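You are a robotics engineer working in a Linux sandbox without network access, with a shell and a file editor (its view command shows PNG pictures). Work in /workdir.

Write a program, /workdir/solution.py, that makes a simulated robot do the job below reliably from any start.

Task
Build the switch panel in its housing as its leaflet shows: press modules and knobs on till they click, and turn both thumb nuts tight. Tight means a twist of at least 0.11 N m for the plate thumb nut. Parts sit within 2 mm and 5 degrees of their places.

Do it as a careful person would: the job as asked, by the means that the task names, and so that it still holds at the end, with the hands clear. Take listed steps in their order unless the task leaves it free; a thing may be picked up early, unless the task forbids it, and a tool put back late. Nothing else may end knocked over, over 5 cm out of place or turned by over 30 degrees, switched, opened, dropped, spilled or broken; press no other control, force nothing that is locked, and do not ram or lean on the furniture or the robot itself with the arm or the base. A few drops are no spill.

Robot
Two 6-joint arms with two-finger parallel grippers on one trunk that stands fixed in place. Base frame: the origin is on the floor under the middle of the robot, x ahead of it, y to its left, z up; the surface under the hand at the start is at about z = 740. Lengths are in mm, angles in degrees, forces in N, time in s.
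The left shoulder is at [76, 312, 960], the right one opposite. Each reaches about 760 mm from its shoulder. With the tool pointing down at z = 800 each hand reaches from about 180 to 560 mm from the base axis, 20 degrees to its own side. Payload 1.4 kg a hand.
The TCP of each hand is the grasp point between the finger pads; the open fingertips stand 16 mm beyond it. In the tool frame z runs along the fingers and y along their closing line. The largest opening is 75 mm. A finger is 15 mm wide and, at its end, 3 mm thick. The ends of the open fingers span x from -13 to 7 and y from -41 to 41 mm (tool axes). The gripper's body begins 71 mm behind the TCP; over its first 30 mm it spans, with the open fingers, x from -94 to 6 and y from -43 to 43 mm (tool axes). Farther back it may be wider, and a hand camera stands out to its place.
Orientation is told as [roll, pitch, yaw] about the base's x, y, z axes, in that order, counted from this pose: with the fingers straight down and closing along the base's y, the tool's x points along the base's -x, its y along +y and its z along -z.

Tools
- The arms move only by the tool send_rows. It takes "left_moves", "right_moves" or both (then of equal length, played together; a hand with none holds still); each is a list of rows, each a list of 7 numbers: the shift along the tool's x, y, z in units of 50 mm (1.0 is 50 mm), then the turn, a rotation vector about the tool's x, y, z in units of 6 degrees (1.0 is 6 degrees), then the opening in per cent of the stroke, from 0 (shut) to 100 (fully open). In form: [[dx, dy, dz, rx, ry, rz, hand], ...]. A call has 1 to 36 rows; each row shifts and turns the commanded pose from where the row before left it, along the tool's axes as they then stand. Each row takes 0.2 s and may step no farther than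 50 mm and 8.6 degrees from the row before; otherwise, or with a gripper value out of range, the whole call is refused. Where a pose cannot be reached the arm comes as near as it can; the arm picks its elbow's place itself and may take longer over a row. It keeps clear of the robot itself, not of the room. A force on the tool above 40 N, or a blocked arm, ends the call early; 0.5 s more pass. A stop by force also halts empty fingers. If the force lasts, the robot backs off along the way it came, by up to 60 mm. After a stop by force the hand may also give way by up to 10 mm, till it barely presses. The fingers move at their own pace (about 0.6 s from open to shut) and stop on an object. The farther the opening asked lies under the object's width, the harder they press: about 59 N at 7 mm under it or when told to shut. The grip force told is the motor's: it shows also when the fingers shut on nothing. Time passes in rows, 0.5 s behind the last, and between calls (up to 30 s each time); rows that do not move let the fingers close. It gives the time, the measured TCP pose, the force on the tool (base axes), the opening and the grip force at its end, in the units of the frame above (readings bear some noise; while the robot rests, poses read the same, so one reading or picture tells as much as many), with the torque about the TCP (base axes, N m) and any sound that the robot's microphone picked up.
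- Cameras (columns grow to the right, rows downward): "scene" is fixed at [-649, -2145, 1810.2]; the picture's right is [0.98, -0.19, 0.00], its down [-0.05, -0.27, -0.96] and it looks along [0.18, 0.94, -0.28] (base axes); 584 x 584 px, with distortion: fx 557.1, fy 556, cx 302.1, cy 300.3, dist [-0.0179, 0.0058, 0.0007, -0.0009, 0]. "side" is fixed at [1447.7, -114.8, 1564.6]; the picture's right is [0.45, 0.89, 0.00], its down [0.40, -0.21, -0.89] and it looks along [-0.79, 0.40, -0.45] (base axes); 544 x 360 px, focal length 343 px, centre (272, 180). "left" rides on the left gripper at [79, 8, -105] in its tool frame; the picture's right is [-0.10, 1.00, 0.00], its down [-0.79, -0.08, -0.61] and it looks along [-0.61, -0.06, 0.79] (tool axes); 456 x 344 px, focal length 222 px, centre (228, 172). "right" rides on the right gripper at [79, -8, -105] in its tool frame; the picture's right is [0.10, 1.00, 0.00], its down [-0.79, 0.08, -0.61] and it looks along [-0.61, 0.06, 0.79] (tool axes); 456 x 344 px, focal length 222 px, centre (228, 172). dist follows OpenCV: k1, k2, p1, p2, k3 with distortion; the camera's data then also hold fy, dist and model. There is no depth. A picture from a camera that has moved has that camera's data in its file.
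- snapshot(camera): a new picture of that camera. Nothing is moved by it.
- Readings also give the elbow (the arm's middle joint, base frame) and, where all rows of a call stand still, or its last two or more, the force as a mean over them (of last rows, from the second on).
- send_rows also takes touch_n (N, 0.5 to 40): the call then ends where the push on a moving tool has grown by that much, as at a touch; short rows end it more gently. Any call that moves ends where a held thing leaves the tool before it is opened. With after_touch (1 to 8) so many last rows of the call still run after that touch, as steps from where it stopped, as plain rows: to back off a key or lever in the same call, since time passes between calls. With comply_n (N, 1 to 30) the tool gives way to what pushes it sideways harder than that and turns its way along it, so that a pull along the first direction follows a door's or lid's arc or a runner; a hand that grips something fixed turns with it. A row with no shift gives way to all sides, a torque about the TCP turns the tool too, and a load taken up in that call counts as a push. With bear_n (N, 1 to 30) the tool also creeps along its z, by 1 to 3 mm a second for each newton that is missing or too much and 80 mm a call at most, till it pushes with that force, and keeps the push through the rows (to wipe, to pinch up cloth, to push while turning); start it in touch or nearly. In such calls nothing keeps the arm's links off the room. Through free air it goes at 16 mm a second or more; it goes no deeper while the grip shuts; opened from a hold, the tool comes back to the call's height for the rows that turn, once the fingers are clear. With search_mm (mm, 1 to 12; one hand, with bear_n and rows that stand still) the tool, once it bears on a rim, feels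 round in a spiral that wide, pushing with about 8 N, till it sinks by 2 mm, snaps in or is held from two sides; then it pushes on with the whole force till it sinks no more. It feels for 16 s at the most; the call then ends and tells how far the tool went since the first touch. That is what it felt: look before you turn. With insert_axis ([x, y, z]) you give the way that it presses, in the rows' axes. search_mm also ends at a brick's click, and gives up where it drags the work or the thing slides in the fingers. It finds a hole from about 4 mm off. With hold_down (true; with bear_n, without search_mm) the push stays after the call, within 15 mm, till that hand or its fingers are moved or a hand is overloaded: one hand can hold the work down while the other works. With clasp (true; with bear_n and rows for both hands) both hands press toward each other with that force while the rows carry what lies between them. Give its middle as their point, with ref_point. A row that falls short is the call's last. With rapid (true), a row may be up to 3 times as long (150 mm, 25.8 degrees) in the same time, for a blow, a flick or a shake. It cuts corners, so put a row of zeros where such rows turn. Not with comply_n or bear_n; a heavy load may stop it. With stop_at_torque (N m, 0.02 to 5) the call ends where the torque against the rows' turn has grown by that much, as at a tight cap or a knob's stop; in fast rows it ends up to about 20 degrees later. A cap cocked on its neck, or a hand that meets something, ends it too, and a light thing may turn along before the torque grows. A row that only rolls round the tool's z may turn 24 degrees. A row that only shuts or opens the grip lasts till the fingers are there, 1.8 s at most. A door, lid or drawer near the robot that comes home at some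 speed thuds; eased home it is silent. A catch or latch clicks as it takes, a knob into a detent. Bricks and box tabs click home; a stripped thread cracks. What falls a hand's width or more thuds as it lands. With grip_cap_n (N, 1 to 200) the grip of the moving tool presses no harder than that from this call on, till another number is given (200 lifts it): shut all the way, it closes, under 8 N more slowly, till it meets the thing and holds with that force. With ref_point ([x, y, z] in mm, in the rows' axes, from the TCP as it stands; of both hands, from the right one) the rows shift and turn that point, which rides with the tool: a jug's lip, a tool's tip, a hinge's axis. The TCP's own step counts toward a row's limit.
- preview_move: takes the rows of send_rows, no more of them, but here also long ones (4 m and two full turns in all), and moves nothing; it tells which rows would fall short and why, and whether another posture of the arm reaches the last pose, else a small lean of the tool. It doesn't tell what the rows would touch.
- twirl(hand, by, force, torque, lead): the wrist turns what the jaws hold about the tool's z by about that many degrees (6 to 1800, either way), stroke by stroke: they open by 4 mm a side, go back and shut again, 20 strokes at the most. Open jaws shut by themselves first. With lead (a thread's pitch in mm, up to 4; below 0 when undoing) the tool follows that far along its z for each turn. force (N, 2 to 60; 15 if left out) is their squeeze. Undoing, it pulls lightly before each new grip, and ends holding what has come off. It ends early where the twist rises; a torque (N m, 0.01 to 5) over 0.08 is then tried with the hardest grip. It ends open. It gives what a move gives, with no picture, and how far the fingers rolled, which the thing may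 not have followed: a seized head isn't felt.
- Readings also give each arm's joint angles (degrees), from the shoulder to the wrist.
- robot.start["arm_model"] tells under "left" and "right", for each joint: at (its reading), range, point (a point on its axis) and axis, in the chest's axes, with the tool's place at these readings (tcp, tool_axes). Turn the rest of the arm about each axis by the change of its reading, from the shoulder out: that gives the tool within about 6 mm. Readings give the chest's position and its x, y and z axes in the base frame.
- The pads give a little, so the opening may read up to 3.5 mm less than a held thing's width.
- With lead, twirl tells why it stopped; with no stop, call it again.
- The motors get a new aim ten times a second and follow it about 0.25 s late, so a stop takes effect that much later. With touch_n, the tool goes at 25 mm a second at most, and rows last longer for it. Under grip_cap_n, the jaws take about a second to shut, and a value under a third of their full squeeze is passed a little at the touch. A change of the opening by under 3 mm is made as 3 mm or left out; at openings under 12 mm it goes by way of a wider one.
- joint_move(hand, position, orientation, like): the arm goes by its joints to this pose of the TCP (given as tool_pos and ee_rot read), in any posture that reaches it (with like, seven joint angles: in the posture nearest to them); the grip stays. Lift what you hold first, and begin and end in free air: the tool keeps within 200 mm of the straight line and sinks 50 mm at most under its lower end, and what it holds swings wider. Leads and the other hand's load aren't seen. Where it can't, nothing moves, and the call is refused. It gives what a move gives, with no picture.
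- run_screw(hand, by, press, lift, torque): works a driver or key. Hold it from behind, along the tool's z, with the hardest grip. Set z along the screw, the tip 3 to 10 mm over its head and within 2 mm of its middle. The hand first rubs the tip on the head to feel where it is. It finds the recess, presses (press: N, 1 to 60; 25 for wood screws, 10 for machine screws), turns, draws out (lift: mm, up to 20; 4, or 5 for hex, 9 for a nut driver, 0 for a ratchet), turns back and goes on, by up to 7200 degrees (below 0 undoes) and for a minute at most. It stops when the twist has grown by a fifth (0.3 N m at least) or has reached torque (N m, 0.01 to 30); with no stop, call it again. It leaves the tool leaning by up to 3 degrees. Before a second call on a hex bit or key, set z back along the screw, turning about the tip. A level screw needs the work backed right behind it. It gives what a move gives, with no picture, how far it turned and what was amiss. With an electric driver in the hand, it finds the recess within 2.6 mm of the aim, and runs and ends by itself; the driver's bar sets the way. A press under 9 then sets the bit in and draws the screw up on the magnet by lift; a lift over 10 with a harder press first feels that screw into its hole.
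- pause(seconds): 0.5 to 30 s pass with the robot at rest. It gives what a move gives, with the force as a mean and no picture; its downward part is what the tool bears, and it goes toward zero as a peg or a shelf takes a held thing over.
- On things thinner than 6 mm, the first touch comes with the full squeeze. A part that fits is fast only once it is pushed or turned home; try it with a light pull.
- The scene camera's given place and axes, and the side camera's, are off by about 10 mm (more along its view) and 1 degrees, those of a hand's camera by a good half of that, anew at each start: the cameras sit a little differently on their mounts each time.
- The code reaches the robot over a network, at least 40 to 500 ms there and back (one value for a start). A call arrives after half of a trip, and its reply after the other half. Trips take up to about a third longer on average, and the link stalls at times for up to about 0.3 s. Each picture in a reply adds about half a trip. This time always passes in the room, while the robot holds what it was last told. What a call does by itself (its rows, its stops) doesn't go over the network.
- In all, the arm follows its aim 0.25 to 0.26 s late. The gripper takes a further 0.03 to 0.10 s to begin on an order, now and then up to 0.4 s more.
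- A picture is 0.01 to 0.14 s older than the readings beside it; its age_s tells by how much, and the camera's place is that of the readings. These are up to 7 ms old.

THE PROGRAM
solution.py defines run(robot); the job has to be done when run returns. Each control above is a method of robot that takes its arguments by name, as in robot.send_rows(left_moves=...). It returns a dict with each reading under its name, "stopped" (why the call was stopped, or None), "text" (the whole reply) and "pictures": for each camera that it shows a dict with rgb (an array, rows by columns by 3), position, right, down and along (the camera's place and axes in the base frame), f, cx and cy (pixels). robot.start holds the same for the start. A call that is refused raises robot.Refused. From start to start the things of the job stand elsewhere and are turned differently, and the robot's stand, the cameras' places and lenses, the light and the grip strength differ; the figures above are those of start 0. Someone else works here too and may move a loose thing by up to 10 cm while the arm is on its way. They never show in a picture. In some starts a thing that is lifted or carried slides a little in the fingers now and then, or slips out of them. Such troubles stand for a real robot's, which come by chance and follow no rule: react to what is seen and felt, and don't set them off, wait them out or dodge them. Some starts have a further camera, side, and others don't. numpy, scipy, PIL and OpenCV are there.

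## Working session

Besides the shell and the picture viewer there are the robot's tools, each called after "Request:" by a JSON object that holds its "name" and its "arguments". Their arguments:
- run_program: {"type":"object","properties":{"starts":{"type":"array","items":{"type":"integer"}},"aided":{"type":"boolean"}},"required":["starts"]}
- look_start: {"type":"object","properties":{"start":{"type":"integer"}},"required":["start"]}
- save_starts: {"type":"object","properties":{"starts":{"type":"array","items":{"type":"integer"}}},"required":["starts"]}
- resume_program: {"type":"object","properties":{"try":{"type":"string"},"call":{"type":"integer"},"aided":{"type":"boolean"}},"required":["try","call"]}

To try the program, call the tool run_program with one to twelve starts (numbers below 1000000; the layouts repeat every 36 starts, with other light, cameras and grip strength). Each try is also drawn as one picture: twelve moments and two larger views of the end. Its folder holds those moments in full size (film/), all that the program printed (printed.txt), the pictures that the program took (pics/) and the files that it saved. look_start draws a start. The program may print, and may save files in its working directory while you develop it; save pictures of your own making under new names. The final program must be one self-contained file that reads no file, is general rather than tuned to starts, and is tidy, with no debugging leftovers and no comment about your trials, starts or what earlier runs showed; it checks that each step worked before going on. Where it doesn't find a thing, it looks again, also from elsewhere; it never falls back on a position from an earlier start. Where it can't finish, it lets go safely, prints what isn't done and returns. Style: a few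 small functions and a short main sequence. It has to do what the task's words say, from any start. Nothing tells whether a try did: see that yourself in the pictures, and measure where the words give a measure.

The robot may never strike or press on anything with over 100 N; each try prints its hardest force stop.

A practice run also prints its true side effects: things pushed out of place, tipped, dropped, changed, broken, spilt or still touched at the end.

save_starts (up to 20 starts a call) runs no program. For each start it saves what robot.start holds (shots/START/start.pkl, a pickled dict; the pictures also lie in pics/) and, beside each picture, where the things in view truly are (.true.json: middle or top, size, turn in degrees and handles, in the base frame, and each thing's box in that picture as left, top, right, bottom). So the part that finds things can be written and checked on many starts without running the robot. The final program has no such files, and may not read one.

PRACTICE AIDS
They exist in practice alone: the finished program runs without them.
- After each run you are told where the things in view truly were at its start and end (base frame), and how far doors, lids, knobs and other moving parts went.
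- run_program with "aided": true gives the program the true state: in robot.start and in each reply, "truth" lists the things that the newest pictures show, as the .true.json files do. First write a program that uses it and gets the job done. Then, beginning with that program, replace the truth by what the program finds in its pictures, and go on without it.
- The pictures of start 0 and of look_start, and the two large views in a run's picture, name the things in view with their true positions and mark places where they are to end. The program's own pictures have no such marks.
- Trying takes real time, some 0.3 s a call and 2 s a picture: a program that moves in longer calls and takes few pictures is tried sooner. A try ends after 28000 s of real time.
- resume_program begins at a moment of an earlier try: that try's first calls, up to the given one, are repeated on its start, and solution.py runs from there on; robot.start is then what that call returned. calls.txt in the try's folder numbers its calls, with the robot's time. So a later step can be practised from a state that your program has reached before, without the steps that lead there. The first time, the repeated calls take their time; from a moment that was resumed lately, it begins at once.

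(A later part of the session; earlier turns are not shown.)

View /workdir/v/a.png

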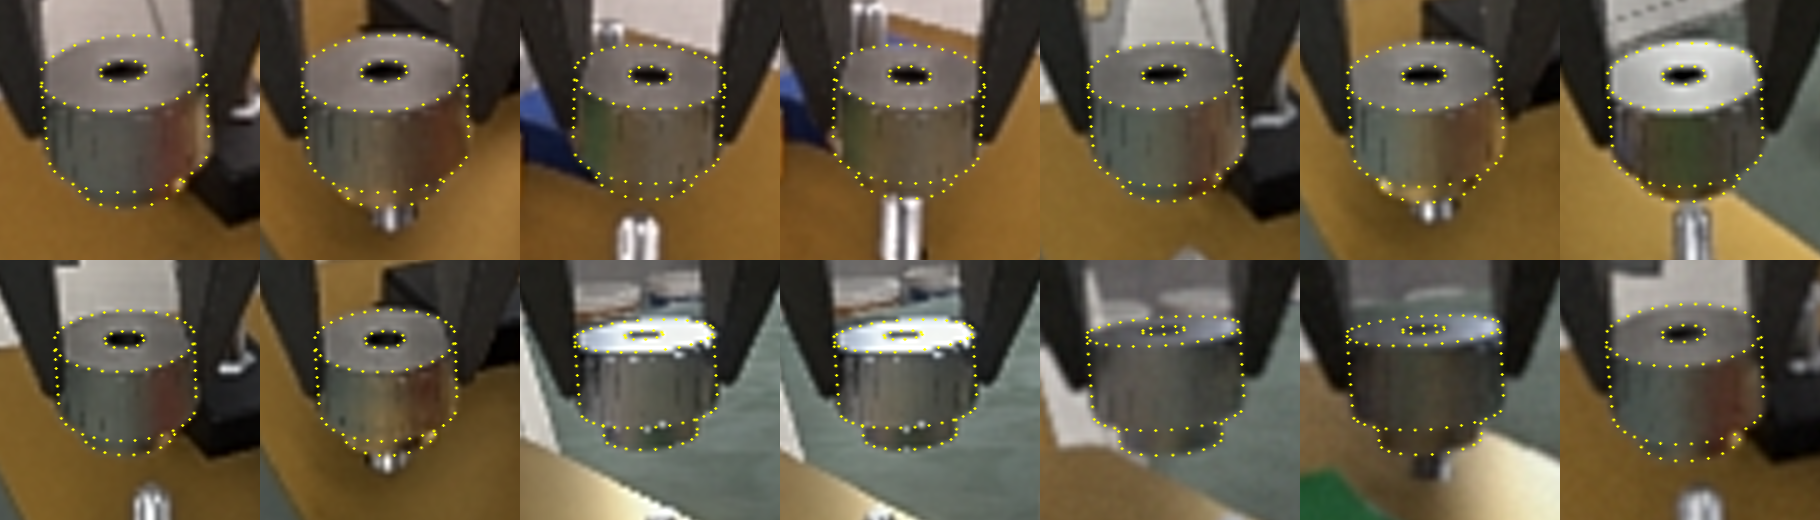

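```bash
cd /workdir; wc -l src/*.py dev/*.py dev/*.sh; cat src/a_geom.py src/b_edges.py src/c_view.py
```

```text
    79 src/a_geom.py
    77 src/b_edges.py
   122 src/c_view.py
   210 src/d_arm.py
    65 src/e_find.py
   144 src/f_parts.py
    56 src/g_setup.py
   164 src/h_handle.py
   219 src/i_fit.py
    17 dev/an1.py
    23 dev/an10.py
    21 dev/an11.py
    25 dev/an12.py
    28 dev/an13.py
    27 dev/an14.py
    26 dev/an2.py
    14 dev/an3.py
    38 dev/an4.py
    28 dev/an5.py
    34 dev/an6.py
    14 dev/an7.py
    54 dev/an8.py
    21 dev/an9.py
    46 dev/base0.py
    15 dev/cal.py
    10 dev/data.py
    27 dev/e1.py
    58 dev/e10.py
    14 dev/e11.py
    27 dev/e12.py
    16 dev/e13.py
    19 dev/e14.py
    15 dev/e15.py
    19 dev/e16.py
    18 dev/e17.py
    19 dev/e18.py
    24 dev/e19.py
    16 dev/e2.py
    13 dev/e20.py
    16 dev/e21.py
    27 dev/e3.py
    24 dev/e4.py
    27 dev/e5.py
    14 dev/e6.py
    22 dev/e7.py
     9 dev/e8.py
    44 dev/e9.py
    18 dev/f1.py
   100 dev/fitdev.py
    33 dev/hooks.py
    24 dev/k1.py
    13 dev/k10.py
    15 dev/k11.py
    18 dev/k12.py
    21 dev/k13.py
    11 dev/k14.py
     8 dev/k15.py
    33 dev/k16.py
    17 dev/k2.py
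    17 dev/k3.py
    29 dev/k4.py
    20 dev/k5.py
    10 dev/k6.py
    32 dev/k7.py
     9 dev/k8.py
     7 dev/k9.py
    40 dev/kin.py
     3 dev/last.py
    51 dev/lib.py
    16 dev/m1.py
    13 dev/m2.py
    15 dev/m3.py
    20 dev/odd.py
    16 dev/r1.py
    13 dev/r2.py
    20 dev/resume.py
     5 dev/s1.py
     7 dev/s2.py
     8 dev/s3.py
     6 dev/sub.py
     5 dev/t.py
     8 dev/truth.py
     5 dev/vv.py
     3 dev/brief.sh
     3 dev/build.sh
     1 dev/lastsend.sh
  2738 total
"""Builds the switch panel: modules, cover plate, thumb nuts and knobs.

Lengths are in mm, angles in degrees, poses are 4 x 4 matrices in the base frame.
"""
import re

import cv2
import numpy as np
from numpy.linalg import inv, norm
from scipy.optimize import least_squares
from scipy.spatial.transform import Rotation

BENCH = 740.0
DOWN = np.diag([-1.0, 1.0, -1.0])


class Failed(Exception):
    """A step that could not be finished."""


class Slipped(Exception):
    """The held part has left the fingers."""


# ---------------------------------------------------------------- geometry

def rot(vector):
    return Rotation.from_rotvec(np.radians(vector)).as_matrix()


def rotvec(R):
    return np.degrees(Rotation.from_matrix(R).as_rotvec())


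def pose(p=(0, 0, 0), R=np.eye(3)):
    T = np.eye(4)
    T[:3, :3], T[:3, 3] = R, p
    return T


def upright(p, yaw=0.0):
    return pose(p, rot([0, 0, yaw]))


def hand_at(p, yaw=0.0, lean=0.0):
    """Tool pose whose fingers point down and forward by lean, closing level."""
    return pose(p, rot([0, 0, yaw]) @ rot([0, -lean, 0]) @ DOWN)


def moved(T, shift=(0, 0, 0), turn=(0, 0, 0)):
    """T shifted and turned on the spot, along and about the base axes."""
    return pose(T[:3, 3] + shift, rot(turn) @ T[:3, :3])


def gap(A, B):
    """The shift and turn that take B to A."""
    return np.r_[A[:3, 3] - B[:3, 3], rotvec(A[:3, :3] @ B[:3, :3].T)]


def apply(T, X):
    return np.asarray(X) @ T[:3, :3].T + T[:3, 3]


def yaw_of(T):
    return np.degrees(np.arctan2(-T[0, 1], T[1, 1]))


def tilt_of(T):
    return np.degrees(np.arccos(np.clip(T[2, 2], -1, 1)))


def grid(*axes):
    return np.stack(np.meshgrid(*axes, indexing="ij"), -1).reshape(-1, len(axes))


def span(reach, step):
    return np.arange(-(reach // step), reach // step + 1) * step


# ---------------------------------------------------------------- edge models
# An edge model has one row a sample: point, tangent, and which side is brighter (0: either).

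def line(a, b, side=0, n=5, margin=0.15):
    a, b = np.array(a, float), np.array(b, float)
    t = np.linspace(margin, 1 - margin, n)[:, None]
    return np.c_[a + (b - a) * t, np.tile((b - a) / norm(b - a), (n, 1)), np.full(n, side)]


def rectangle(x, y, length, width, z, side=0, n=5):
    c = [(x + i * length / 2, y + j * width / 2, z) for i, j in ((1, 1), (-1, 1), (-1, -1), (1, -1))]
    return np.vstack([line(c[i - 1], c[i], side, n) for i in range(4)])


def circle(x, y, radius, z, side=0, n=16):
    a = np.arange(n) * 2 * np.pi / n
    return np.c_[x + radius * np.cos(a), y + radius * np.sin(a), np.full(n, z),
                 -np.sin(a), np.cos(a), 0 * a, np.full(n, side)]


def in_sight(eye, X, boxes):
    """Which points no box (x, y, length, width, bottom, top) hides from the eye."""
    seen, ray = np.ones(len(X), bool), eye - X + 1e-9
    for x, y, length, width, z0, z1 in boxes:
        a = (np.array([x - length / 2, y - width / 2, z0]) + 0.05 - X) / ray
        b = (np.array([x + length / 2, y + width / 2, z1]) - 0.05 - X) / ray
        seen &= np.maximum(np.minimum(a, b).max(1), 0) >= np.maximum(a, b).min(1)
    return seen


def box_edges(box):
    x, y, length, width, z0, z1 = box
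    posts = [line((x + i * length / 2, y + j * width / 2, z0), (x + i * length / 2, y + j * width / 2, z1), 0, 4, 0.25)
             for i in (-1, 1) for j in (-1, 1)]
    return np.vstack([rectangle(x, y, length, width, z, 0, 6) for z in (z0, z1)] + posts)


def drum_edges(eye, radius, z0, z1, fillet=0.0, n=32):
    """What shows of a drum on the z axis: its rims (a rounded top only in outline) and its two flanks."""
    top, foot = circle(0, 0, radius - fillet, z1 - fillet, 0, n), circle(0, 0, radius, z0, 0, n)
    out = foot[:, :3] * [1, 1, 0] / radius
    facing, over = out @ eye - radius, eye[2] - z1
    up = np.arctan2(np.abs(facing), abs(over))[:, None]
    top[:, :3] += fillet * (out * np.cos(up) + np.sin(up) * [0, 0, 1])
    near, far = facing > 0.12 * norm(eye[:2]), facing < -0.12 * norm(eye[:2])
    edges = [top[far | near & (fillet < 1) if over > 0 else near], foot[near | far & (eye[2] < z0)]]
    for s in (-1, 1):
        a = np.arctan2(eye[1], eye[0]) + s * np.arccos(min(radius / norm(eye[:2]), 1))
        x, y = radius * np.cos(a), radius * np.sin(a)
        edges.append(line((x, y, z0), (x, y, z1 - fillet), 0, int(0.65 * (z1 - fillet - z0)) + 1, 0.12))
    return np.vstack(edges)


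def past_drum(eye, edges, radius, z0, z1):
    """The samples that such a drum does not hide from the eye."""
    ray = eye - edges[:, :3]
    X = edges[:, None, :3] + np.arange(1, 25)[:, None] * (ray / norm(ray, axis=1)[:, None])[:, None]
    return edges[~((norm(X[..., :2], axis=2) < radius) & (X[..., 2] > z0) & (X[..., 2] < z1)).any(1)]


FINGER = np.array([(5.42, 2.62, 15.39), (5.33, 7.53, -11.91), (5.44, 23.76, -51.05), (4.76, -0.04, 15.12),
                   (-5.68, -0.05, 15.02), (-18.71, 0.05, 1.11), (-47.85, 2.05, -31.16)])


def finger_corners(width, side):
    return (FINGER + [0, width / 2, 0]) * [1, side, 1]


def finger_edges(width):
    out = []
    for s in (1, -1):
        c = finger_corners(width, s)
        out += [line(c[i], c[j], -s, n) for i, j, n in ((0, 1, 6), (1, 2, 10), (4, 3, 4), (5, 4, 6), (6, 5, 6))]
        out.append(line(c[3], c[0], -s, 3, 0.4))
    return np.vstack(out)


# ---------------------------------------------------------------- pictures

class View:
    """One picture of a hand camera, with the true pose of that camera."""

    def __init__(self, picture, cam, mount=None, width=None):
        self.rgb = np.float32(picture["rgb"])
        self.f, self.centre = picture["f"], np.array([picture["cx"], picture["cy"]])
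        self.size = np.array(self.rgb.shape[1::-1])
        self.cam = cam
        self.hidden = np.zeros(self.rgb.shape[:2], np.uint8)
        if mount is not None:
            self.hide_gripper(cam @ inv(mount), width)
        self.log, self.light = np.log(self.rgb + 25) * 60, (self.rgb / 255) ** 2.2

    def hide(self, corners, margin=2):
        hull = cv2.convexHull(np.int32(np.clip(self.project(corners), -3000, 3000) + 0.5))
        cv2.fillConvexPoly(self.hidden, hull, 1)
        cv2.polylines(self.hidden, [hull], True, 1, 2 * margin)

    def hide_part(self, T, part):
        for x, y, length, width, z0, z1 in part.solids:
            self.hide(apply(T, grid([x - length / 2, x + length / 2], [y - width / 2, y + width / 2], [z0, z1])))

    def hide_gripper(self, tool, width):
        for s in (1, -1):
            c = finger_corners(width, s)
            self.hide(apply(tool, c[[0, 1, 3, 4, 5]]))
            self.hide(apply(tool, np.vstack([c[[1, 2, 5, 6]], c[[2, 2, 6]] + [(0, 9 * s, -18), (-40, 9 * s, -18), (-20, 0, -30)]])))
        self.hide(apply(tool, grid([5, -95], [-46, 46], [-62, -90])))

    def project(self, X):
        Y = (X - self.cam[:3, 3]) @ self.cam[:3, :3]
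        return Y[..., :2] / np.maximum(Y[..., 2:], 1) * self.f + self.centre

    def on_level(self, uv, z):
        """Where the rays through these pixels meet the level z."""
        uv = np.asarray(uv, float)
        ray = np.concatenate([(uv - self.centre) / self.f, np.ones_like(uv[..., :1])], -1) @ self.cam[:3, :3].T
        return self.cam[:3, 3] + ray * (z - self.cam[2, 3]) / np.minimum(ray[..., 2:], -1e-3)

    def pixels(self, uv):
        i = np.int32(np.clip(uv + 0.5, 0, self.size - 1))
        return i[..., 1], i[..., 0]

    def shows(self, uv):
        return (uv > 2).all(-1) & (uv < self.size - 3).all(-1) & (self.hidden[self.pixels(uv)] == 0)

    def outline(self, T, edges):
        """Pixels, tangents and normals of an edge model at the pose T."""
        uv = self.project(apply(T, edges[:, :3]))
        t = self.project(apply(T, edges[:, :3] + 0.1 * edges[:, 3:6])) - uv
        t /= norm(t, axis=1)[:, None] + 1e-12
        return uv, t, np.c_[-t[:, 1], t[:, 0]]

    def edges_of(self, T, model):
        return model(apply(inv(T), self.cam[:3, 3]))

    def sweep(self, T, model, shifts, yaws=(0,), blur=1.3, keep=1):
        """The shifts and yaws of T that lay the model on the strongest edges, best first."""
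        smooth = cv2.GaussianBlur(self.log, (0, 0), blur)
        gx, gy = (cv2.Sobel(smooth, cv2.CV_32F, *d, scale=blur / 8) for d in ((1, 0), (0, 1)))
        found = []
        for yaw in yaws:
            A = moved(T, turn=(0, 0, yaw))
            edges = self.edges_of(A, model)[::2]
            n = self.outline(A, edges)[2]
            scores = []
            for part in np.array_split(shifts, len(shifts) // 4000 + 1):
                uv = self.project(apply(A, edges[:, :3]) + part[:, None])
                i = self.pixels(uv)
                g = gx[i] * n[:, :1] + gy[i] * n[:, 1:]
                g = np.where(edges[:, 6], g.mean(-1) * edges[:, 6], norm(g, axis=-1) / 1.7)
                scores.append((np.tanh(g / 7) * self.shows(uv)).mean(1))
            scores = np.concatenate(scores)
            for _ in range(keep):
                k = scores.argmax()
                found.append((scores[k], moved(A, shifts[k])))
                scores[norm(shifts - shifts[k], axis=1) < 8] = -1
        return [A for _, A in sorted(found, key=lambda f: -f[0])[:keep]]

    def match(self, T, edges, reach):
        """For each sample, the picture's edge within reach across it, and whether there is one."""
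        uv, t, n = self.outline(T, edges)
        s = span(reach + 1, 0.5)
        profile = 0
        for along in (-1, 0, 1):
            at = np.float32((uv + along * t)[:, None] + s[:, None] * n[:, None])
            profile = profile + cv2.remap(self.light, at, None, cv2.INTER_CUBIC, borderMode=cv2.BORDER_REPLICATE) / 3
        g, s = (profile[:, 2:] - profile[:, :-2]) / (profile.mean(1, keepdims=True) + 0.02), s[1:-1]
        g = np.where(edges[:, 6:], g.mean(2) * edges[:, 6:], norm(g, axis=2) / 1.7)
        a, b, c = g[:, :-2], g[:, 1:-1], g[:, 2:]
        peak = (b >= a) & (b >= c) & (b > 0.05)
        k = np.arange(len(g)), np.argmax(peak * b * np.exp(-0.5 * (s[1:-1] / reach) ** 2), 1)
        offset = s[1:-1][k[1]] + 0.25 * (a[k] - c[k]) / np.minimum(a[k] - 2 * b[k] + c[k], -1e-6)
        shown = self.shows(uv)
        return n, np.where(peak[k] & shown, offset, np.nan), shown

    def fit(self, T, model, spread, reaches=(4, 3, 2, 2, 1.5), prior=None):
        """Refines T on the picture's edges, held to the prior by spread (mm, degrees).

        Returns the pose, the share of shown samples that lie on an edge, and their number.
        """
        prior, weight = T if prior is None else prior, 1 / np.square(spread)
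        for reach in reaches:
            edges = self.edges_of(T, model)
            n, offset, shown = self.match(T, edges, reach)
            ok = ~np.isnan(offset)
            X, offset = edges[ok, :3], offset[ok]
            uv = self.project(apply(T, X))
            J = np.array([((self.project(apply(moved(T, d[:3], d[3:]), X)) - uv) * n[ok]).sum(1)
                          for d in np.eye(6) * 0.01]).T / 0.01
            step = np.zeros(6)
            for _ in range(8):
                w = 1 / (1 + ((offset - J @ step) / (reach / 4)) ** 2) / 0.6 ** 2
                step = np.linalg.solve(J.T @ (J * w[:, None]) + np.diag(weight),
                                       J.T @ (w * offset) + weight * gap(prior, T))
            T = moved(T, step[:3], step[3:])
        hits = int((np.abs(offset - J @ step) < 0.7).sum())
        return T, hits / max(shown.sum(), 1), hits
```

```bash
cd /workdir; cat src/d_arm.py src/e_find.py
```

```text
# ---------------------------------------------------------------- arms

class Arm:
    """One arm, steered in joint space so that friction and softness can be allowed for."""

    JOINTS = [0, 1, 3, 4, 5, 6]
    STIFFNESS = np.array([80, 80, 80, 10, 10, 10]) * 1000 * np.pi / 180    # N mm a degree
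    PLAY = np.array([0.17, 0, 0, 0, 0.1, 0.08])
    SCATTER = np.array([0.12, 0.2, 0.45, 0.22, 0.14, 0.08])

    def __init__(self, robot, side):
        start = robot.start
        model, chest = start["arm_model"][side], pose(start["chest position"], np.transpose(start["chest axes"]))
        self.robot, self.side = robot, side
        self.zero, self.limits = np.array(model["at"])[self.JOINTS], np.array(model["range"])[self.JOINTS]
        self.points = apply(chest, model["point"])[self.JOINTS]
        self.axes = (model["axis"] @ chest[:3, :3].T)[self.JOINTS]
        self.axes /= norm(self.axes, axis=1)[:, None]
        self.home = chest @ pose(model["tcp"], Rotation.from_matrix(np.transpose(model["tool_axes"])).as_matrix())
        self.offset, self.link = np.zeros(6), self.zero.copy()
        self.band, self.centre = np.array([0.33, 1.3, 0.6, 0.7, 0.65, 0.6]), np.zeros(6)
        self.heading, self.grip, self.heard = np.zeros(6), 100.0, set()
        self.housing, self.held, self.weight = None, None, 0
        self.read(start)
        self.aim, self.command = self.q.copy(), self.read_pose
        self.told_mount = self.mount = inv(self.read_pose) @ self.camera_pose(start["pictures"][side])

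    @staticmethod
    def camera_pose(picture):
        return pose(picture["position"], np.transpose([picture["right"], picture["down"], picture["along"]]))

    def chain(self, q, at=(0, 0, 0)):
        """Tool pose at the joint angles q, and the Jacobian of its point `at` (per degree)."""
        M, axes, points = np.eye(4), [], []
        for axis, point, R in zip(self.axes, self.points, rot(self.axes * (q - self.zero)[:, None])):
            axes.append(M[:3, :3] @ axis)
            points.append(apply(M, point))
            M = M @ pose(point - R @ point, R)
        T = M @ self.home
        return T, np.vstack([np.radians(np.cross(axes, apply(T, at) - points)).T, np.transpose(axes)])

    def solve(self, T, q, elbow=0):
        """Joint angles near q, the elbow bent that much at least, for the tool pose T, and their miss."""
        weight = np.array([1, 1, 1, 3, 3, 3])
        for _ in range(40):
            F, J = self.chain(q)
            e, J = gap(T, F) * weight, J * weight[:, None]
            if norm(e) < 0.02:
                break
            step = np.linalg.solve(J.T @ J + 0.01 * np.eye(6), J.T @ e)
            q = np.clip(q + step * min(1, 15 / np.abs(step).max()), *self.limits.T)
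            q[2] = max(q[2], elbow)
        return q, norm(e)

    def reaches(self, T, elbow=28):
        q, short = self.solve(T, self.zero, elbow)
        return short < 0.1 and (np.abs((q - self.offset)[:, None] - self.limits) > 5).all()

    def read(self, reply):
        def get(name):
            return np.array(reply[f"{self.side}_{name}"], float)
        R = Rotation.from_euler("xyz", get("ee_rot"), degrees=True).as_matrix() @ DOWN
        self.read_pose = pose(get("tool_pos"), R)
        self.width, self.force, self.moment = float(get("grip_width")), get("wrist_force"), get("moment")
        self.reply = reply
        self.heard.update(re.findall(r"\w+", " ".join(re.findall(r"heard: (.*)", reply["text"]))))
        self.place(self.read_pose, get("joint angles")[self.JOINTS])

    def place(self, read_pose, near):
        self.q = self.solve(read_pose, near)[0]
        self.link = np.clip(self.link, self.q - self.PLAY, self.q + self.PLAY)

    @property
    def angles(self):
        return self.link + self.offset

    @property
    def pose(self):
        return self.chain(self.angles)[0]

    def look(self):
        picture = self.robot.snapshot(camera=self.side)["pictures"][self.side]
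        self.place(self.camera_pose(picture) @ inv(self.told_mount), self.q)
        return View(picture, self.pose @ self.mount, self.mount, self.width)

    def send(self, aims, rest=2, **options):
        """Plays a list of joint aims as rows."""
        rows, aims = [], list(aims)
        while aims:
            T = self.chain(aims[0])[0]
            D = inv(self.command) @ T
            row = np.r_[D[:3, 3] / 50, rotvec(D[:3, :3]) / 6]
            if norm(row[:3]) > 0.95 or norm(row[3:]) > 1.38:
                aims.insert(0, (self.aim + aims[0]) / 2)
            else:
                rows.append([*map(float, row), self.grip])
                self.aim, self.command = aims.pop(0), T
        rows += [[0.0] * 6 + [self.grip]] * rest
        for k in range(0, len(rows), 36):
            self.read(self.robot.send_rows(**{f"{self.side}_moves": rows[k:k + 36]}, **options))
            if self.reply["stopped"]:
                self.aim, self.command = self.q.copy(), self.read_pose
                return False
            if "out of reach" in self.reply["text"]:
                self.anchor()
                return False
        return True

    def anchor(self):
        """Rows add up, so a stop leaves their sum unsure: this makes it exact again, in free air."""
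        angles = Rotation.from_matrix(self.command[:3, :3] @ DOWN).as_euler("xyz", degrees=True)
        try:
            self.read(self.robot.joint_move(hand=self.side, position=self.command[:3, 3].tolist(),
                                            orientation=angles.tolist(), like=self.reply[f"{self.side}_joint angles"]))
        except self.robot.Refused:
            self.aim, self.command = self.q.copy(), self.read_pose

    def aim_for(self, angles, heading):
        """The aim that brings the joints to these true angles when they come this way."""
        lag = (self.centre + heading * self.band) * self.burden(angles) + heading * self.PLAY
        return angles - self.offset + lag + self.load(angles, (0, 0, self.weight))

    def burden(self, angles):
        """The factor on each joint's friction: the shoulder's grows with the reach."""
        reach = norm(self.chain(angles)[0][:2, 3] - self.points[0, :2])
        return np.array([1, (reach + 130) / 630, 1, 1, 1, 1])

    def learn(self, stuck=0):
        """Updates the friction band of the joints that were just driven."""
        lag = (self.aim - self.q - self.load(self.q, (0, 0, self.weight))) / self.burden(self.q)
        miss = lag - self.centre - self.heading * (self.band - 0.25 * stuck)
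        miss = np.clip(miss, -0.8, 0.8) * (np.abs(self.heading) > 0.9)
        self.centre += 0.22 * miss
        self.band = np.clip(self.band + 0.18 * miss * self.heading, 0.1, 2.5)

    def move(self, *goals, step=35, turn=6, rest=4, push=None):
        """Moves the tool along straight lines through the goals; in touch, with a push (N) downward."""
        aims, A, q = [], self.pose, self.angles
        for B in goals:
            d = gap(B, A)
            n = int(max(norm(d[:3]) / step, norm(d[3:]) / turn)) + 1
            for k in range(1, n + 1):
                new = self.solve(moved(A, d[:3] * k / n, d[3:] * k / n), q, 22)[0]
                self.heading = np.clip(self.heading + (new - q) / 0.15, -1, 1)
                aims.append(self.aim_for(new, self.heading) + self.load(new, (0, 0, -(push or 0))))
                q = new
            A = B
        done = self.send(aims, rest)
        if done and push is None and rest > 1:
            self.learn()
        return done

    def jaws(self, width, **options):
        """Sets the opening (mm) and waits for the fingers."""
        self.grip = float(np.clip(width / 0.75, 0, 100))
        self.send([], 5, **options)

    def load(self, angles, force, at=(0, 0, 0), torque=(0, 0, 0)):
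        """How far the aims must lie beyond the joints to exert this force (N) and torque (N mm)."""
        J = self.chain(angles, at)[1]
        return (np.degrees(J[:3]).T @ force + J[3:].T @ torque) / self.STIFFNESS

    def error(self, goal, at, landing):
        """How far the tool's point `at` is from the goal, and its Jacobian.

        For a landing, the errors are those left once the shoulder alone has made up the height.
        """
        T, J = self.chain(self.angles, at)
        shear = np.eye(6)
        if landing:
            shear[[0, 1, 3, 4, 5], 2] = -J[[0, 1, 3, 4, 5], 1] / J[2, 1]
        return shear @ gap(goal @ pose(at), T @ pose(at)), shear @ J

    def nudge(self, e, J):
        """One correction of the error, by the few joints that promise to leave the least of it."""
        options = []
        for used in grid(*[(False, True)] * 6)[1:]:
            step = np.zeros(6)
            step[used] = np.linalg.lstsq(J[:, used], e, rcond=None)[0]
            left = e - J @ step
            cost = left @ left + 0.4 * np.sum((J * self.SCATTER * used) ** 2)
            options.append((cost + 100 * (np.abs(left).max() > 0.85), step))
        step = min(options, key=lambda o: o[0])[1]
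        self.heading = np.where(step != 0, np.sign(step), 0.5 * np.sign(self.heading))
        before = self.q
        done = self.send([self.aim_for(self.angles + step, self.heading)], 3)
        if done:
            self.learn(np.abs(self.q - before) < 0.25 * np.abs(step))
        return done

    def settle(self, goal, tolerance=(1, 1, 2, 1.5, 2, 1.5), at=(0, 0, 0), height=0, tries=12):
        """Corrects until the tool's point `at` is at the goal, or that high over a landing on it."""
        for n in range(tries + 1):
            e, J = self.error(goal, at, height > 0)
            e[2] += height
            if (np.abs(e) < tolerance).all():
                return n
            if n == tries or not self.nudge(e / tolerance, J / np.c_[list(tolerance)]):
                break
        return 99

    def land(self, goal, at, depth):
        """Lowers the tool's point by the shoulder alone, aiming this deep. Returns the aim."""
        e, J = self.error(goal, at, True)
        q, self.heading = self.angles, np.array([0.0, 1, 0, 0, 0, 0])
        q[1] += (e[2] - depth) / J[2, 1]
        self.send([self.aim_for(q, self.heading)], 2)
        return self.aim


# ---------------------------------------------------------------- finding things

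def colour_mask(view, colour):
    """Pixels of that colour, judged against the bench so that light and colour cast drop out."""
    rgb = cv2.GaussianBlur(view.rgb, (0, 0), 0.7) + 4
    r, g, b = np.moveaxis(rgb, 2, 0)
    plain = (view.hidden == 0) & (g > r) & (g > 0.93 * b) & (g < 1.4 * r) & (g > 45)
    bench = np.median(rgb[plain], 0) if plain.sum() > 500 else np.array([100, 115, 105])
    r, g, b = np.moveaxis(rgb / bench * [0.88, 1, 0.91], 2, 0)
    top, low = np.maximum(np.maximum(r, g), b), np.minimum(np.minimum(r, g), b)
    mask = {"red": (r > 1.9 * g) & (r > 1.9 * b),
            "yellow": (g > 1.9 * b) & (r > g) & (r < 1.5 * g),
            "green": (g > 1.5 * r) & (g > 1.25 * b),
            "blue": (b > 1.6 * r) & (b > 1.3 * g),
            "brass": (g > 1.3 * b) & (r > 1.05 * g),
            "steel": (top < 1.3 * low) & (r + b > 1.88 * g) & (top > 0.4),
            "white": (top < low * np.where(low > 1.05, 1.2, 1.08)) & (low > 0.7) & (r > 0.94 * g),
            "black": (top < 1.4 * low) & (top < np.where(r + b > 1.95 * g, 0.7, 0.45))}[colour]
    return mask & (view.hidden == 0)


def within(places, near):
    """Which places lie in the work area and, if a point is given, near that."""
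    inside = (norm(places[:, :2], axis=1) < 950) & (np.abs(places[:, 1] - 40) < 450)
    return inside if near is None else inside & (norm(places[:, :2] - near[:2], axis=1) < 130)


def blobs(view, mask, z, smallest, largest, near):
    """Places on the level z of the patches of the mask whose size (mm2) is in the range."""
    mask = cv2.morphologyEx(np.uint8(mask), cv2.MORPH_OPEN, np.ones((3, 3)))
    _, _, stats, centres = cv2.connectedComponentsWithStats(mask)
    places = view.on_level(centres[1:], z)
    areas = stats[1:, 4] * ((places - view.cam[:3, 3]) @ view.cam[:3, 2] / view.f) ** 2
    return places[(areas > smallest) & (areas < largest) & within(places, near)]


def dark_spots(view, z, radius, near):
    """Places on the level z that look like a dark hole of this radius, darker than all round it."""
    grey = cv2.GaussianBlur(view.log.mean(2), (0, 0), 0.8)
    rows, columns = np.nonzero((grey == cv2.erode(grey, np.ones((5, 5)))) & (view.hidden == 0))
    places = view.on_level(np.c_[columns, rows], z)
    ring = grey[view.pixels(view.project(places[:, None] + circle(0, 0, 2.3 * radius, 0, n=12)[:, :3]))]
    depth = np.percentile(ring, 15, axis=1) - grey[rows, columns]
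    return places[(depth > 15) & within(places, near) & (norm(places - view.cam[:3, 3], axis=1) < 350)]


def fill(view, mask, T, points):
    """Share of the shown points of a thing that lie in the mask."""
    uv = view.project(apply(T, points))
    shown = view.shows(uv)
    return mask[view.pixels(uv)][shown].mean() if shown.mean() > 0.3 else 0


def pin_down(view, guess, model, reach, yaws, spread, judge=lambda T: 1):
    """Searches round the guess, coarse then fine. Returns the best score (0 to 1) and pose."""
    pixel = norm(guess[:3, 3] - view.cam[:3, 3]) / view.f
    step, best = max(2 * pixel, 1.5), (0, guess)
    shifts = grid(*[span(r, step) for r in reach])
    for T in view.sweep(guess, model, shifts, yaws, 1.6, 4):
        T = view.sweep(T, model, grid(*[span(min(r, 1.5 * step), step / 2) for r in reach]), blur=1)[0]
        T, share, hits = view.fit(T, model, spread, (3, 2, 2, 1.5), pose(guess[:3, 3], T[:3, :3]))
        best = max(best, (share * judge(T) * (hits > 20), T), key=lambda b: b[0])
    return best
```

```bash
cd /workdir; cat src/f_parts.py src/g_setup.py
```

```text
# ---------------------------------------------------------------- the parts
# The housing's origin is the middle of its top face; each part's is the middle of its underside.

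HOUSING_TOP = BENCH + 43
SLOTS = {"blue": (34, -31), "white": (34, 0), "black": (34, 31),
         "green": (-34, -31), "yellow": (-34, 0), "red": (-34, 31)}
DIMMERS = ("yellow", "blue", "black")
STUDS = ((0, 60), (0, -60))


class Part:
    """A loose part; called with the eye's place, it gives its edge model.

    seat: where it belongs in the housing; rim: how far over that it first meets its counterpart;
    drop: how far it sinks from there at least once it has entered; size: its width between the
    fingers; room: how much wider they open; tips: where on it they end (x, z); sure: the score
    that a sighting needs; solids: boxes that stand for it; weight: in N; swing: how far the hand
    turns it either way; place and score: where it was last seen, from the housing, and how well.
    """

    drop, weight, swing, is_round = 6, 0, 0, False
    place, score, fitted = None, 0, False

    def __call__(self, eye):
        edges = self.edges(eye)
        return edges if self.is_round else edges[in_sight(eye, edges[:, :3], self.solids)]

    def spot(self, view, expected=None):
        """Scores and poses of all that looks like the part; with an expected pose, only near that."""
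        mask, near = colour_mask(view, self.colour), None if expected is None else expected[:3, 3]

        def judge(T):
            return fill(view, mask, T, self.core)
        found = [pin_down(view, T, self, *self.hunt, judge) for T in self.guesses(view, mask, near)]
        if expected is not None:
            spread = (3, 3, 2, 0.3, 0.3, 0.1 if self.is_round else 1.5)
            found.append(pin_down(view, expected, self, (3, 3, 3), (0,), spread, lambda T: min(judge(T) / 0.7, 1)))
        return found

    def grasp(self, lean):
        """The tool's pose on the part."""
        tips = finger_corners(0, 1)[0] * [1, 0, 1]
        return hand_at(np.r_[self.tips[0], 0, self.tips[1]] - apply(hand_at((0, 0, 0), 0, lean), tips), 0, lean)


class Module(Part):
    size, room, rim, tips, sure = 20.1, 25, 24.8, (-1, 27.4), 0.5
    core = grid(span(18, 6), span(9, 6), np.arange(4, 25, 5))
    hunt = (22, 14, 5), span(90, 10), (30, 30, 3, 0.5, 0.5, 15)
    BOXES = [(0, 0, 41.2, 22.7, 0, 24.8), (0, 0, 48, 27, 24.8, 25.8), (0, 0, 31.5, 21.2, 25.8, 36)]
    EDGES = np.vstack([box_edges(box) for box in BOXES])

    def __init__(self, colour):
        self.name, self.colour, self.seat = f"{colour} module", colour, (*SLOTS[colour], -24.8)
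        self.solids = self.BOXES + [(0, 0, 8, 8, 36, 49) if colour in DIMMERS else (0, 0, 24, 14, 36, 40.5)]

    def edges(self, eye):
        return self.EDGES

    def guesses(self, view, mask, near):
        return [pose([*p[:2], BENCH]) for p in blobs(view, mask, BENCH + 20, 250, 4500, near)]


class Plate(Part):
    name, colour, seat = "cover plate", "brass", (0, 0, 2.3)
    core = grid([-60, -10, 60], span(60, 30), [3])
    hunt = (50, 40, 4), span(40, 5), (60, 60, 5, 1, 1, 10)
    size, room, rim, tips, sure, weight = 69, 6, 13.5, (-2, 5.5), 0.65, 1.4
    EDGES = np.vstack([rectangle(0, 0, 150, 150, z, 0, 10) for z in (0, 3)] + [box_edges((0, 0, 12.6, 69.8, 3, 14.9))]
                      + [rectangle(x, y, 33.5, 22.4, 3, 0, 4) for x, y in SLOTS.values()]
                      + [circle(x, y, 2.8, 3, 0, 8) for x, y in STUDS])
    solids = ([(x, 0, a, 150, 0, 3) for x, a in ((-62.9, 24.2), (0, 34.5), (62.9, 24.2))] + [(0, 0, 12.6, 69.8, 3, 14.9)]
              + [(0, y, 150, b, 0, 3) for y, b in ((-58.6, 32.8), (-15.5, 8.6), (15.5, 8.6), (58.6, 32.8))])

    def edges(self, eye):
        return self.EDGES

    def guesses(self, view, mask, near):
        return [pose([*p[:2], BENCH + 12]) for p in blobs(view, mask, BENCH + 15, 2500, 40000, near)]


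class Knob(Part):
    size, room, rim, tips, sure, is_round, drop = 23.2, 14, 11, (-2, 7.5), 0.72, True, 5
    core = grid(span(7, 7), span(7, 7), [2, 8, 14])
    hunt = (14, 10, 9), (0,), (20, 20, 4, 0.3, 0.3, 0.1)
    solids = [(0, 0, 24, 24, 0, 17)]

    def __init__(self, colour):
        self.name, self.colour, self.seat = f"{colour} knob", colour, (*SLOTS[colour], 14.3)

    def edges(self, eye):
        return drum_edges(eye, 12.35, 0, 17.7, 4.5)

    def guesses(self, view, mask, near):
        return [pose([*p[:2], BENCH + 8]) for p in blobs(view, mask, BENCH + 17, 250, 1100, near)]


class Nut(Part):
    name, colour = "thumb nut", "steel"
    core = circle(0, 0, 6.2, 14, n=12)[:, :3]
    hunt = (10, 6, 9), (0,), (20, 20, 4, 0.3, 0.3, 0.1)
    size, room, rim, tips, sure, is_round, drop, swing = 17.4, 14, 10.5, (-2, 6.5), 0.68, True, 3.6, 40
    solids = [(0, 0, 19, 19, 4.7, 14), (0, 0, 11, 11, 0, 4.7)]

    def __init__(self, stud):
        self.seat = (*stud, 5.2)

    def edges(self, eye):
        return np.vstack([drum_edges(eye, 9.7, 4.3, 14.2, 0.5), circle(0, 0, 2.65, 14.2, 1, 10)])

    def guesses(self, view, mask, near):
        found = [pose(p - [0, 0, 14]) for p in dark_spots(view, BENCH + 22, 2.6, near)]
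        return [T for T in found if fill(view, mask, T, self.core) > 0.8]


class Panel:
    """The housing with what has been fitted so far; called with the eye's place, its edge model."""

    OUTLINE = np.vstack([line((-56, s * 73.2, 0), (56, s * 73.2, 0), 0, 14, 0) for s in (1, -1)]
                        + [line((s * 73.1, -68, 2.2), (s * 73.1, 68, 2.2), 0, 16, 0) for s in (1, -1)]
                        + [line((s * 62, t * 73.1, 2.2), (s * 71, t * 73.1, 2.2), 0, 4, 0) for s, t in grid([1, -1], [1, -1])])
    COVERED = np.vstack([rectangle(0, 0, 150.9, 150.7, z, 0, 14) for z in (2.3, 5.2)]
                        + [rectangle(0, 0, 12.7, 69.8, z, 0, 4) for z in (5.2, 17.1)])

    def __init__(self):
        self.modules, self.plate = [Module(colour) for colour in SLOTS], Plate()
        self.nuts, self.knobs = [Nut(stud) for stud in STUDS], [Knob(colour) for colour in DIMMERS]
        self.parts = self.modules + [self.plate] + self.nuts + self.knobs

    def __call__(self, eye):
        edges, foot = ([self.COVERED], (34.1, 21.7, 5.2)) if self.plate.fitted else ([self.OUTLINE], (49, 27.2, 1.5))
        for module in self.modules:
            x, y, _ = module.seat
            if module.fitted:
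                edges += [rectangle(x, y, *foot, 0, 4), rectangle(x, y, 32.1, 20.5, 12.5, 0, 4)]
            else:
                edges.append(rectangle(x, y, 42.7, 23.7, 0, 1))
        solids = [(0, 0, 146, 146, -43, 0)] + [(x, y, 5, 5, 0, 15) for x, y in STUDS]
        solids += [box + np.r_[part.seat[:2], 0, 0, part.seat[2], part.seat[2]]
                   for part in self.parts if part.fitted for box in part.solids]
        edges = np.vstack(edges)
        return edges[in_sight(eye, edges[:, :3], solids)]


# ---------------------------------------------------------------- calibration

def find_mount(arm):
    """Where the camera really sits, from the open fingers in its picture."""
    view = View(arm.robot.snapshot(camera=arm.side)["pictures"][arm.side], np.eye(4))

    def model(eye):
        return finger_edges(arm.width)
    told = inv(arm.told_mount)
    T = view.sweep(told, model, grid(span(16, 1), span(16, 1), span(24, 1.5)), blur=2)[0]
    T, share, _ = view.fit(T, model, (10, 10, 10, 0.4, 0.4, 0.4), (3, 2, 2, 1.5), told)
    arm.mount = inv(T)
    return share > 0.7


def fit_offsets(arm, sightings, housing):
    """Joint offsets, and the housing's pose, that agree with all sightings of the housing."""
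    def errors(x):
        H = upright([x[6], x[7], HOUSING_TOP], x[8])
        gaps = [gap(arm.chain(q + x[:6])[0] @ seen, H) * [1, 1, 1, 3, 3, 3] for q, seen in sightings]
        return np.r_[np.concatenate(gaps), x[:6] / [0.3, 1, 1, 3, 1, 3]]
    x = least_squares(errors, np.r_[arm.offset, housing[:2, 3], yaw_of(housing)], loss="soft_l1").x
    arm.offset = x[:6]
    return upright([x[6], x[7], HOUSING_TOP], x[8])


def calibrate(arm, panel):
    """Finds the housing and, from several sides of it, how far the readings are off."""
    s, sightings, housing = (1 if arm.side == "left" else -1), [], None
    note("mount", find_mount(arm))

    def sight(guess, reach, yaws):
        view = arm.look()
        score, T = pin_down(view, guess, panel, reach, yaws, (60, 60, 30, 6, 6, 6))
        if score > 0.8:
            sightings.append((arm.link.copy(), inv(arm.pose) @ T))
            return fit_offsets(arm, sightings, T)
        return housing

    for x, y, yaw in ((440, 110, -25), (400, 20, -10), (470, 200, -20), (460, 0, -40)):
        if housing is None:
            arm.move(hand_at((x, s * y, 920), s * yaw, 18), rest=4)
            housing = sight(pose(arm.pose[:3, 3] * [1, 1, 0] + [*rot([0, 0, s * yaw])[:2, 0] * 150, HOUSING_TOP]),
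                            (110, 110, 15), span(8, 4))
    if housing is None:
        raise Failed("the housing was not found")
    for x, y, z, yaw, lean in ((-70, 50, 100, -55, 25), (-70, 10, 90, -15, 28), (-60, 40, 80, 5, 38), (-30, 20, 70, -20, 42)):
        goal = hand_at(apply(housing, (x, s * y, z)), s * yaw, lean)
        while not arm.reaches(goal):
            goal = moved(goal, (-10, s * 5, 0))
        arm.move(goal, rest=4)
        housing = sight(housing, (10, 10, 6), (0,))
    arm.housing = housing
    note("calibrated", arm.side, len(sightings), arm.offset, housing[:3, 3], yaw_of(housing))
```

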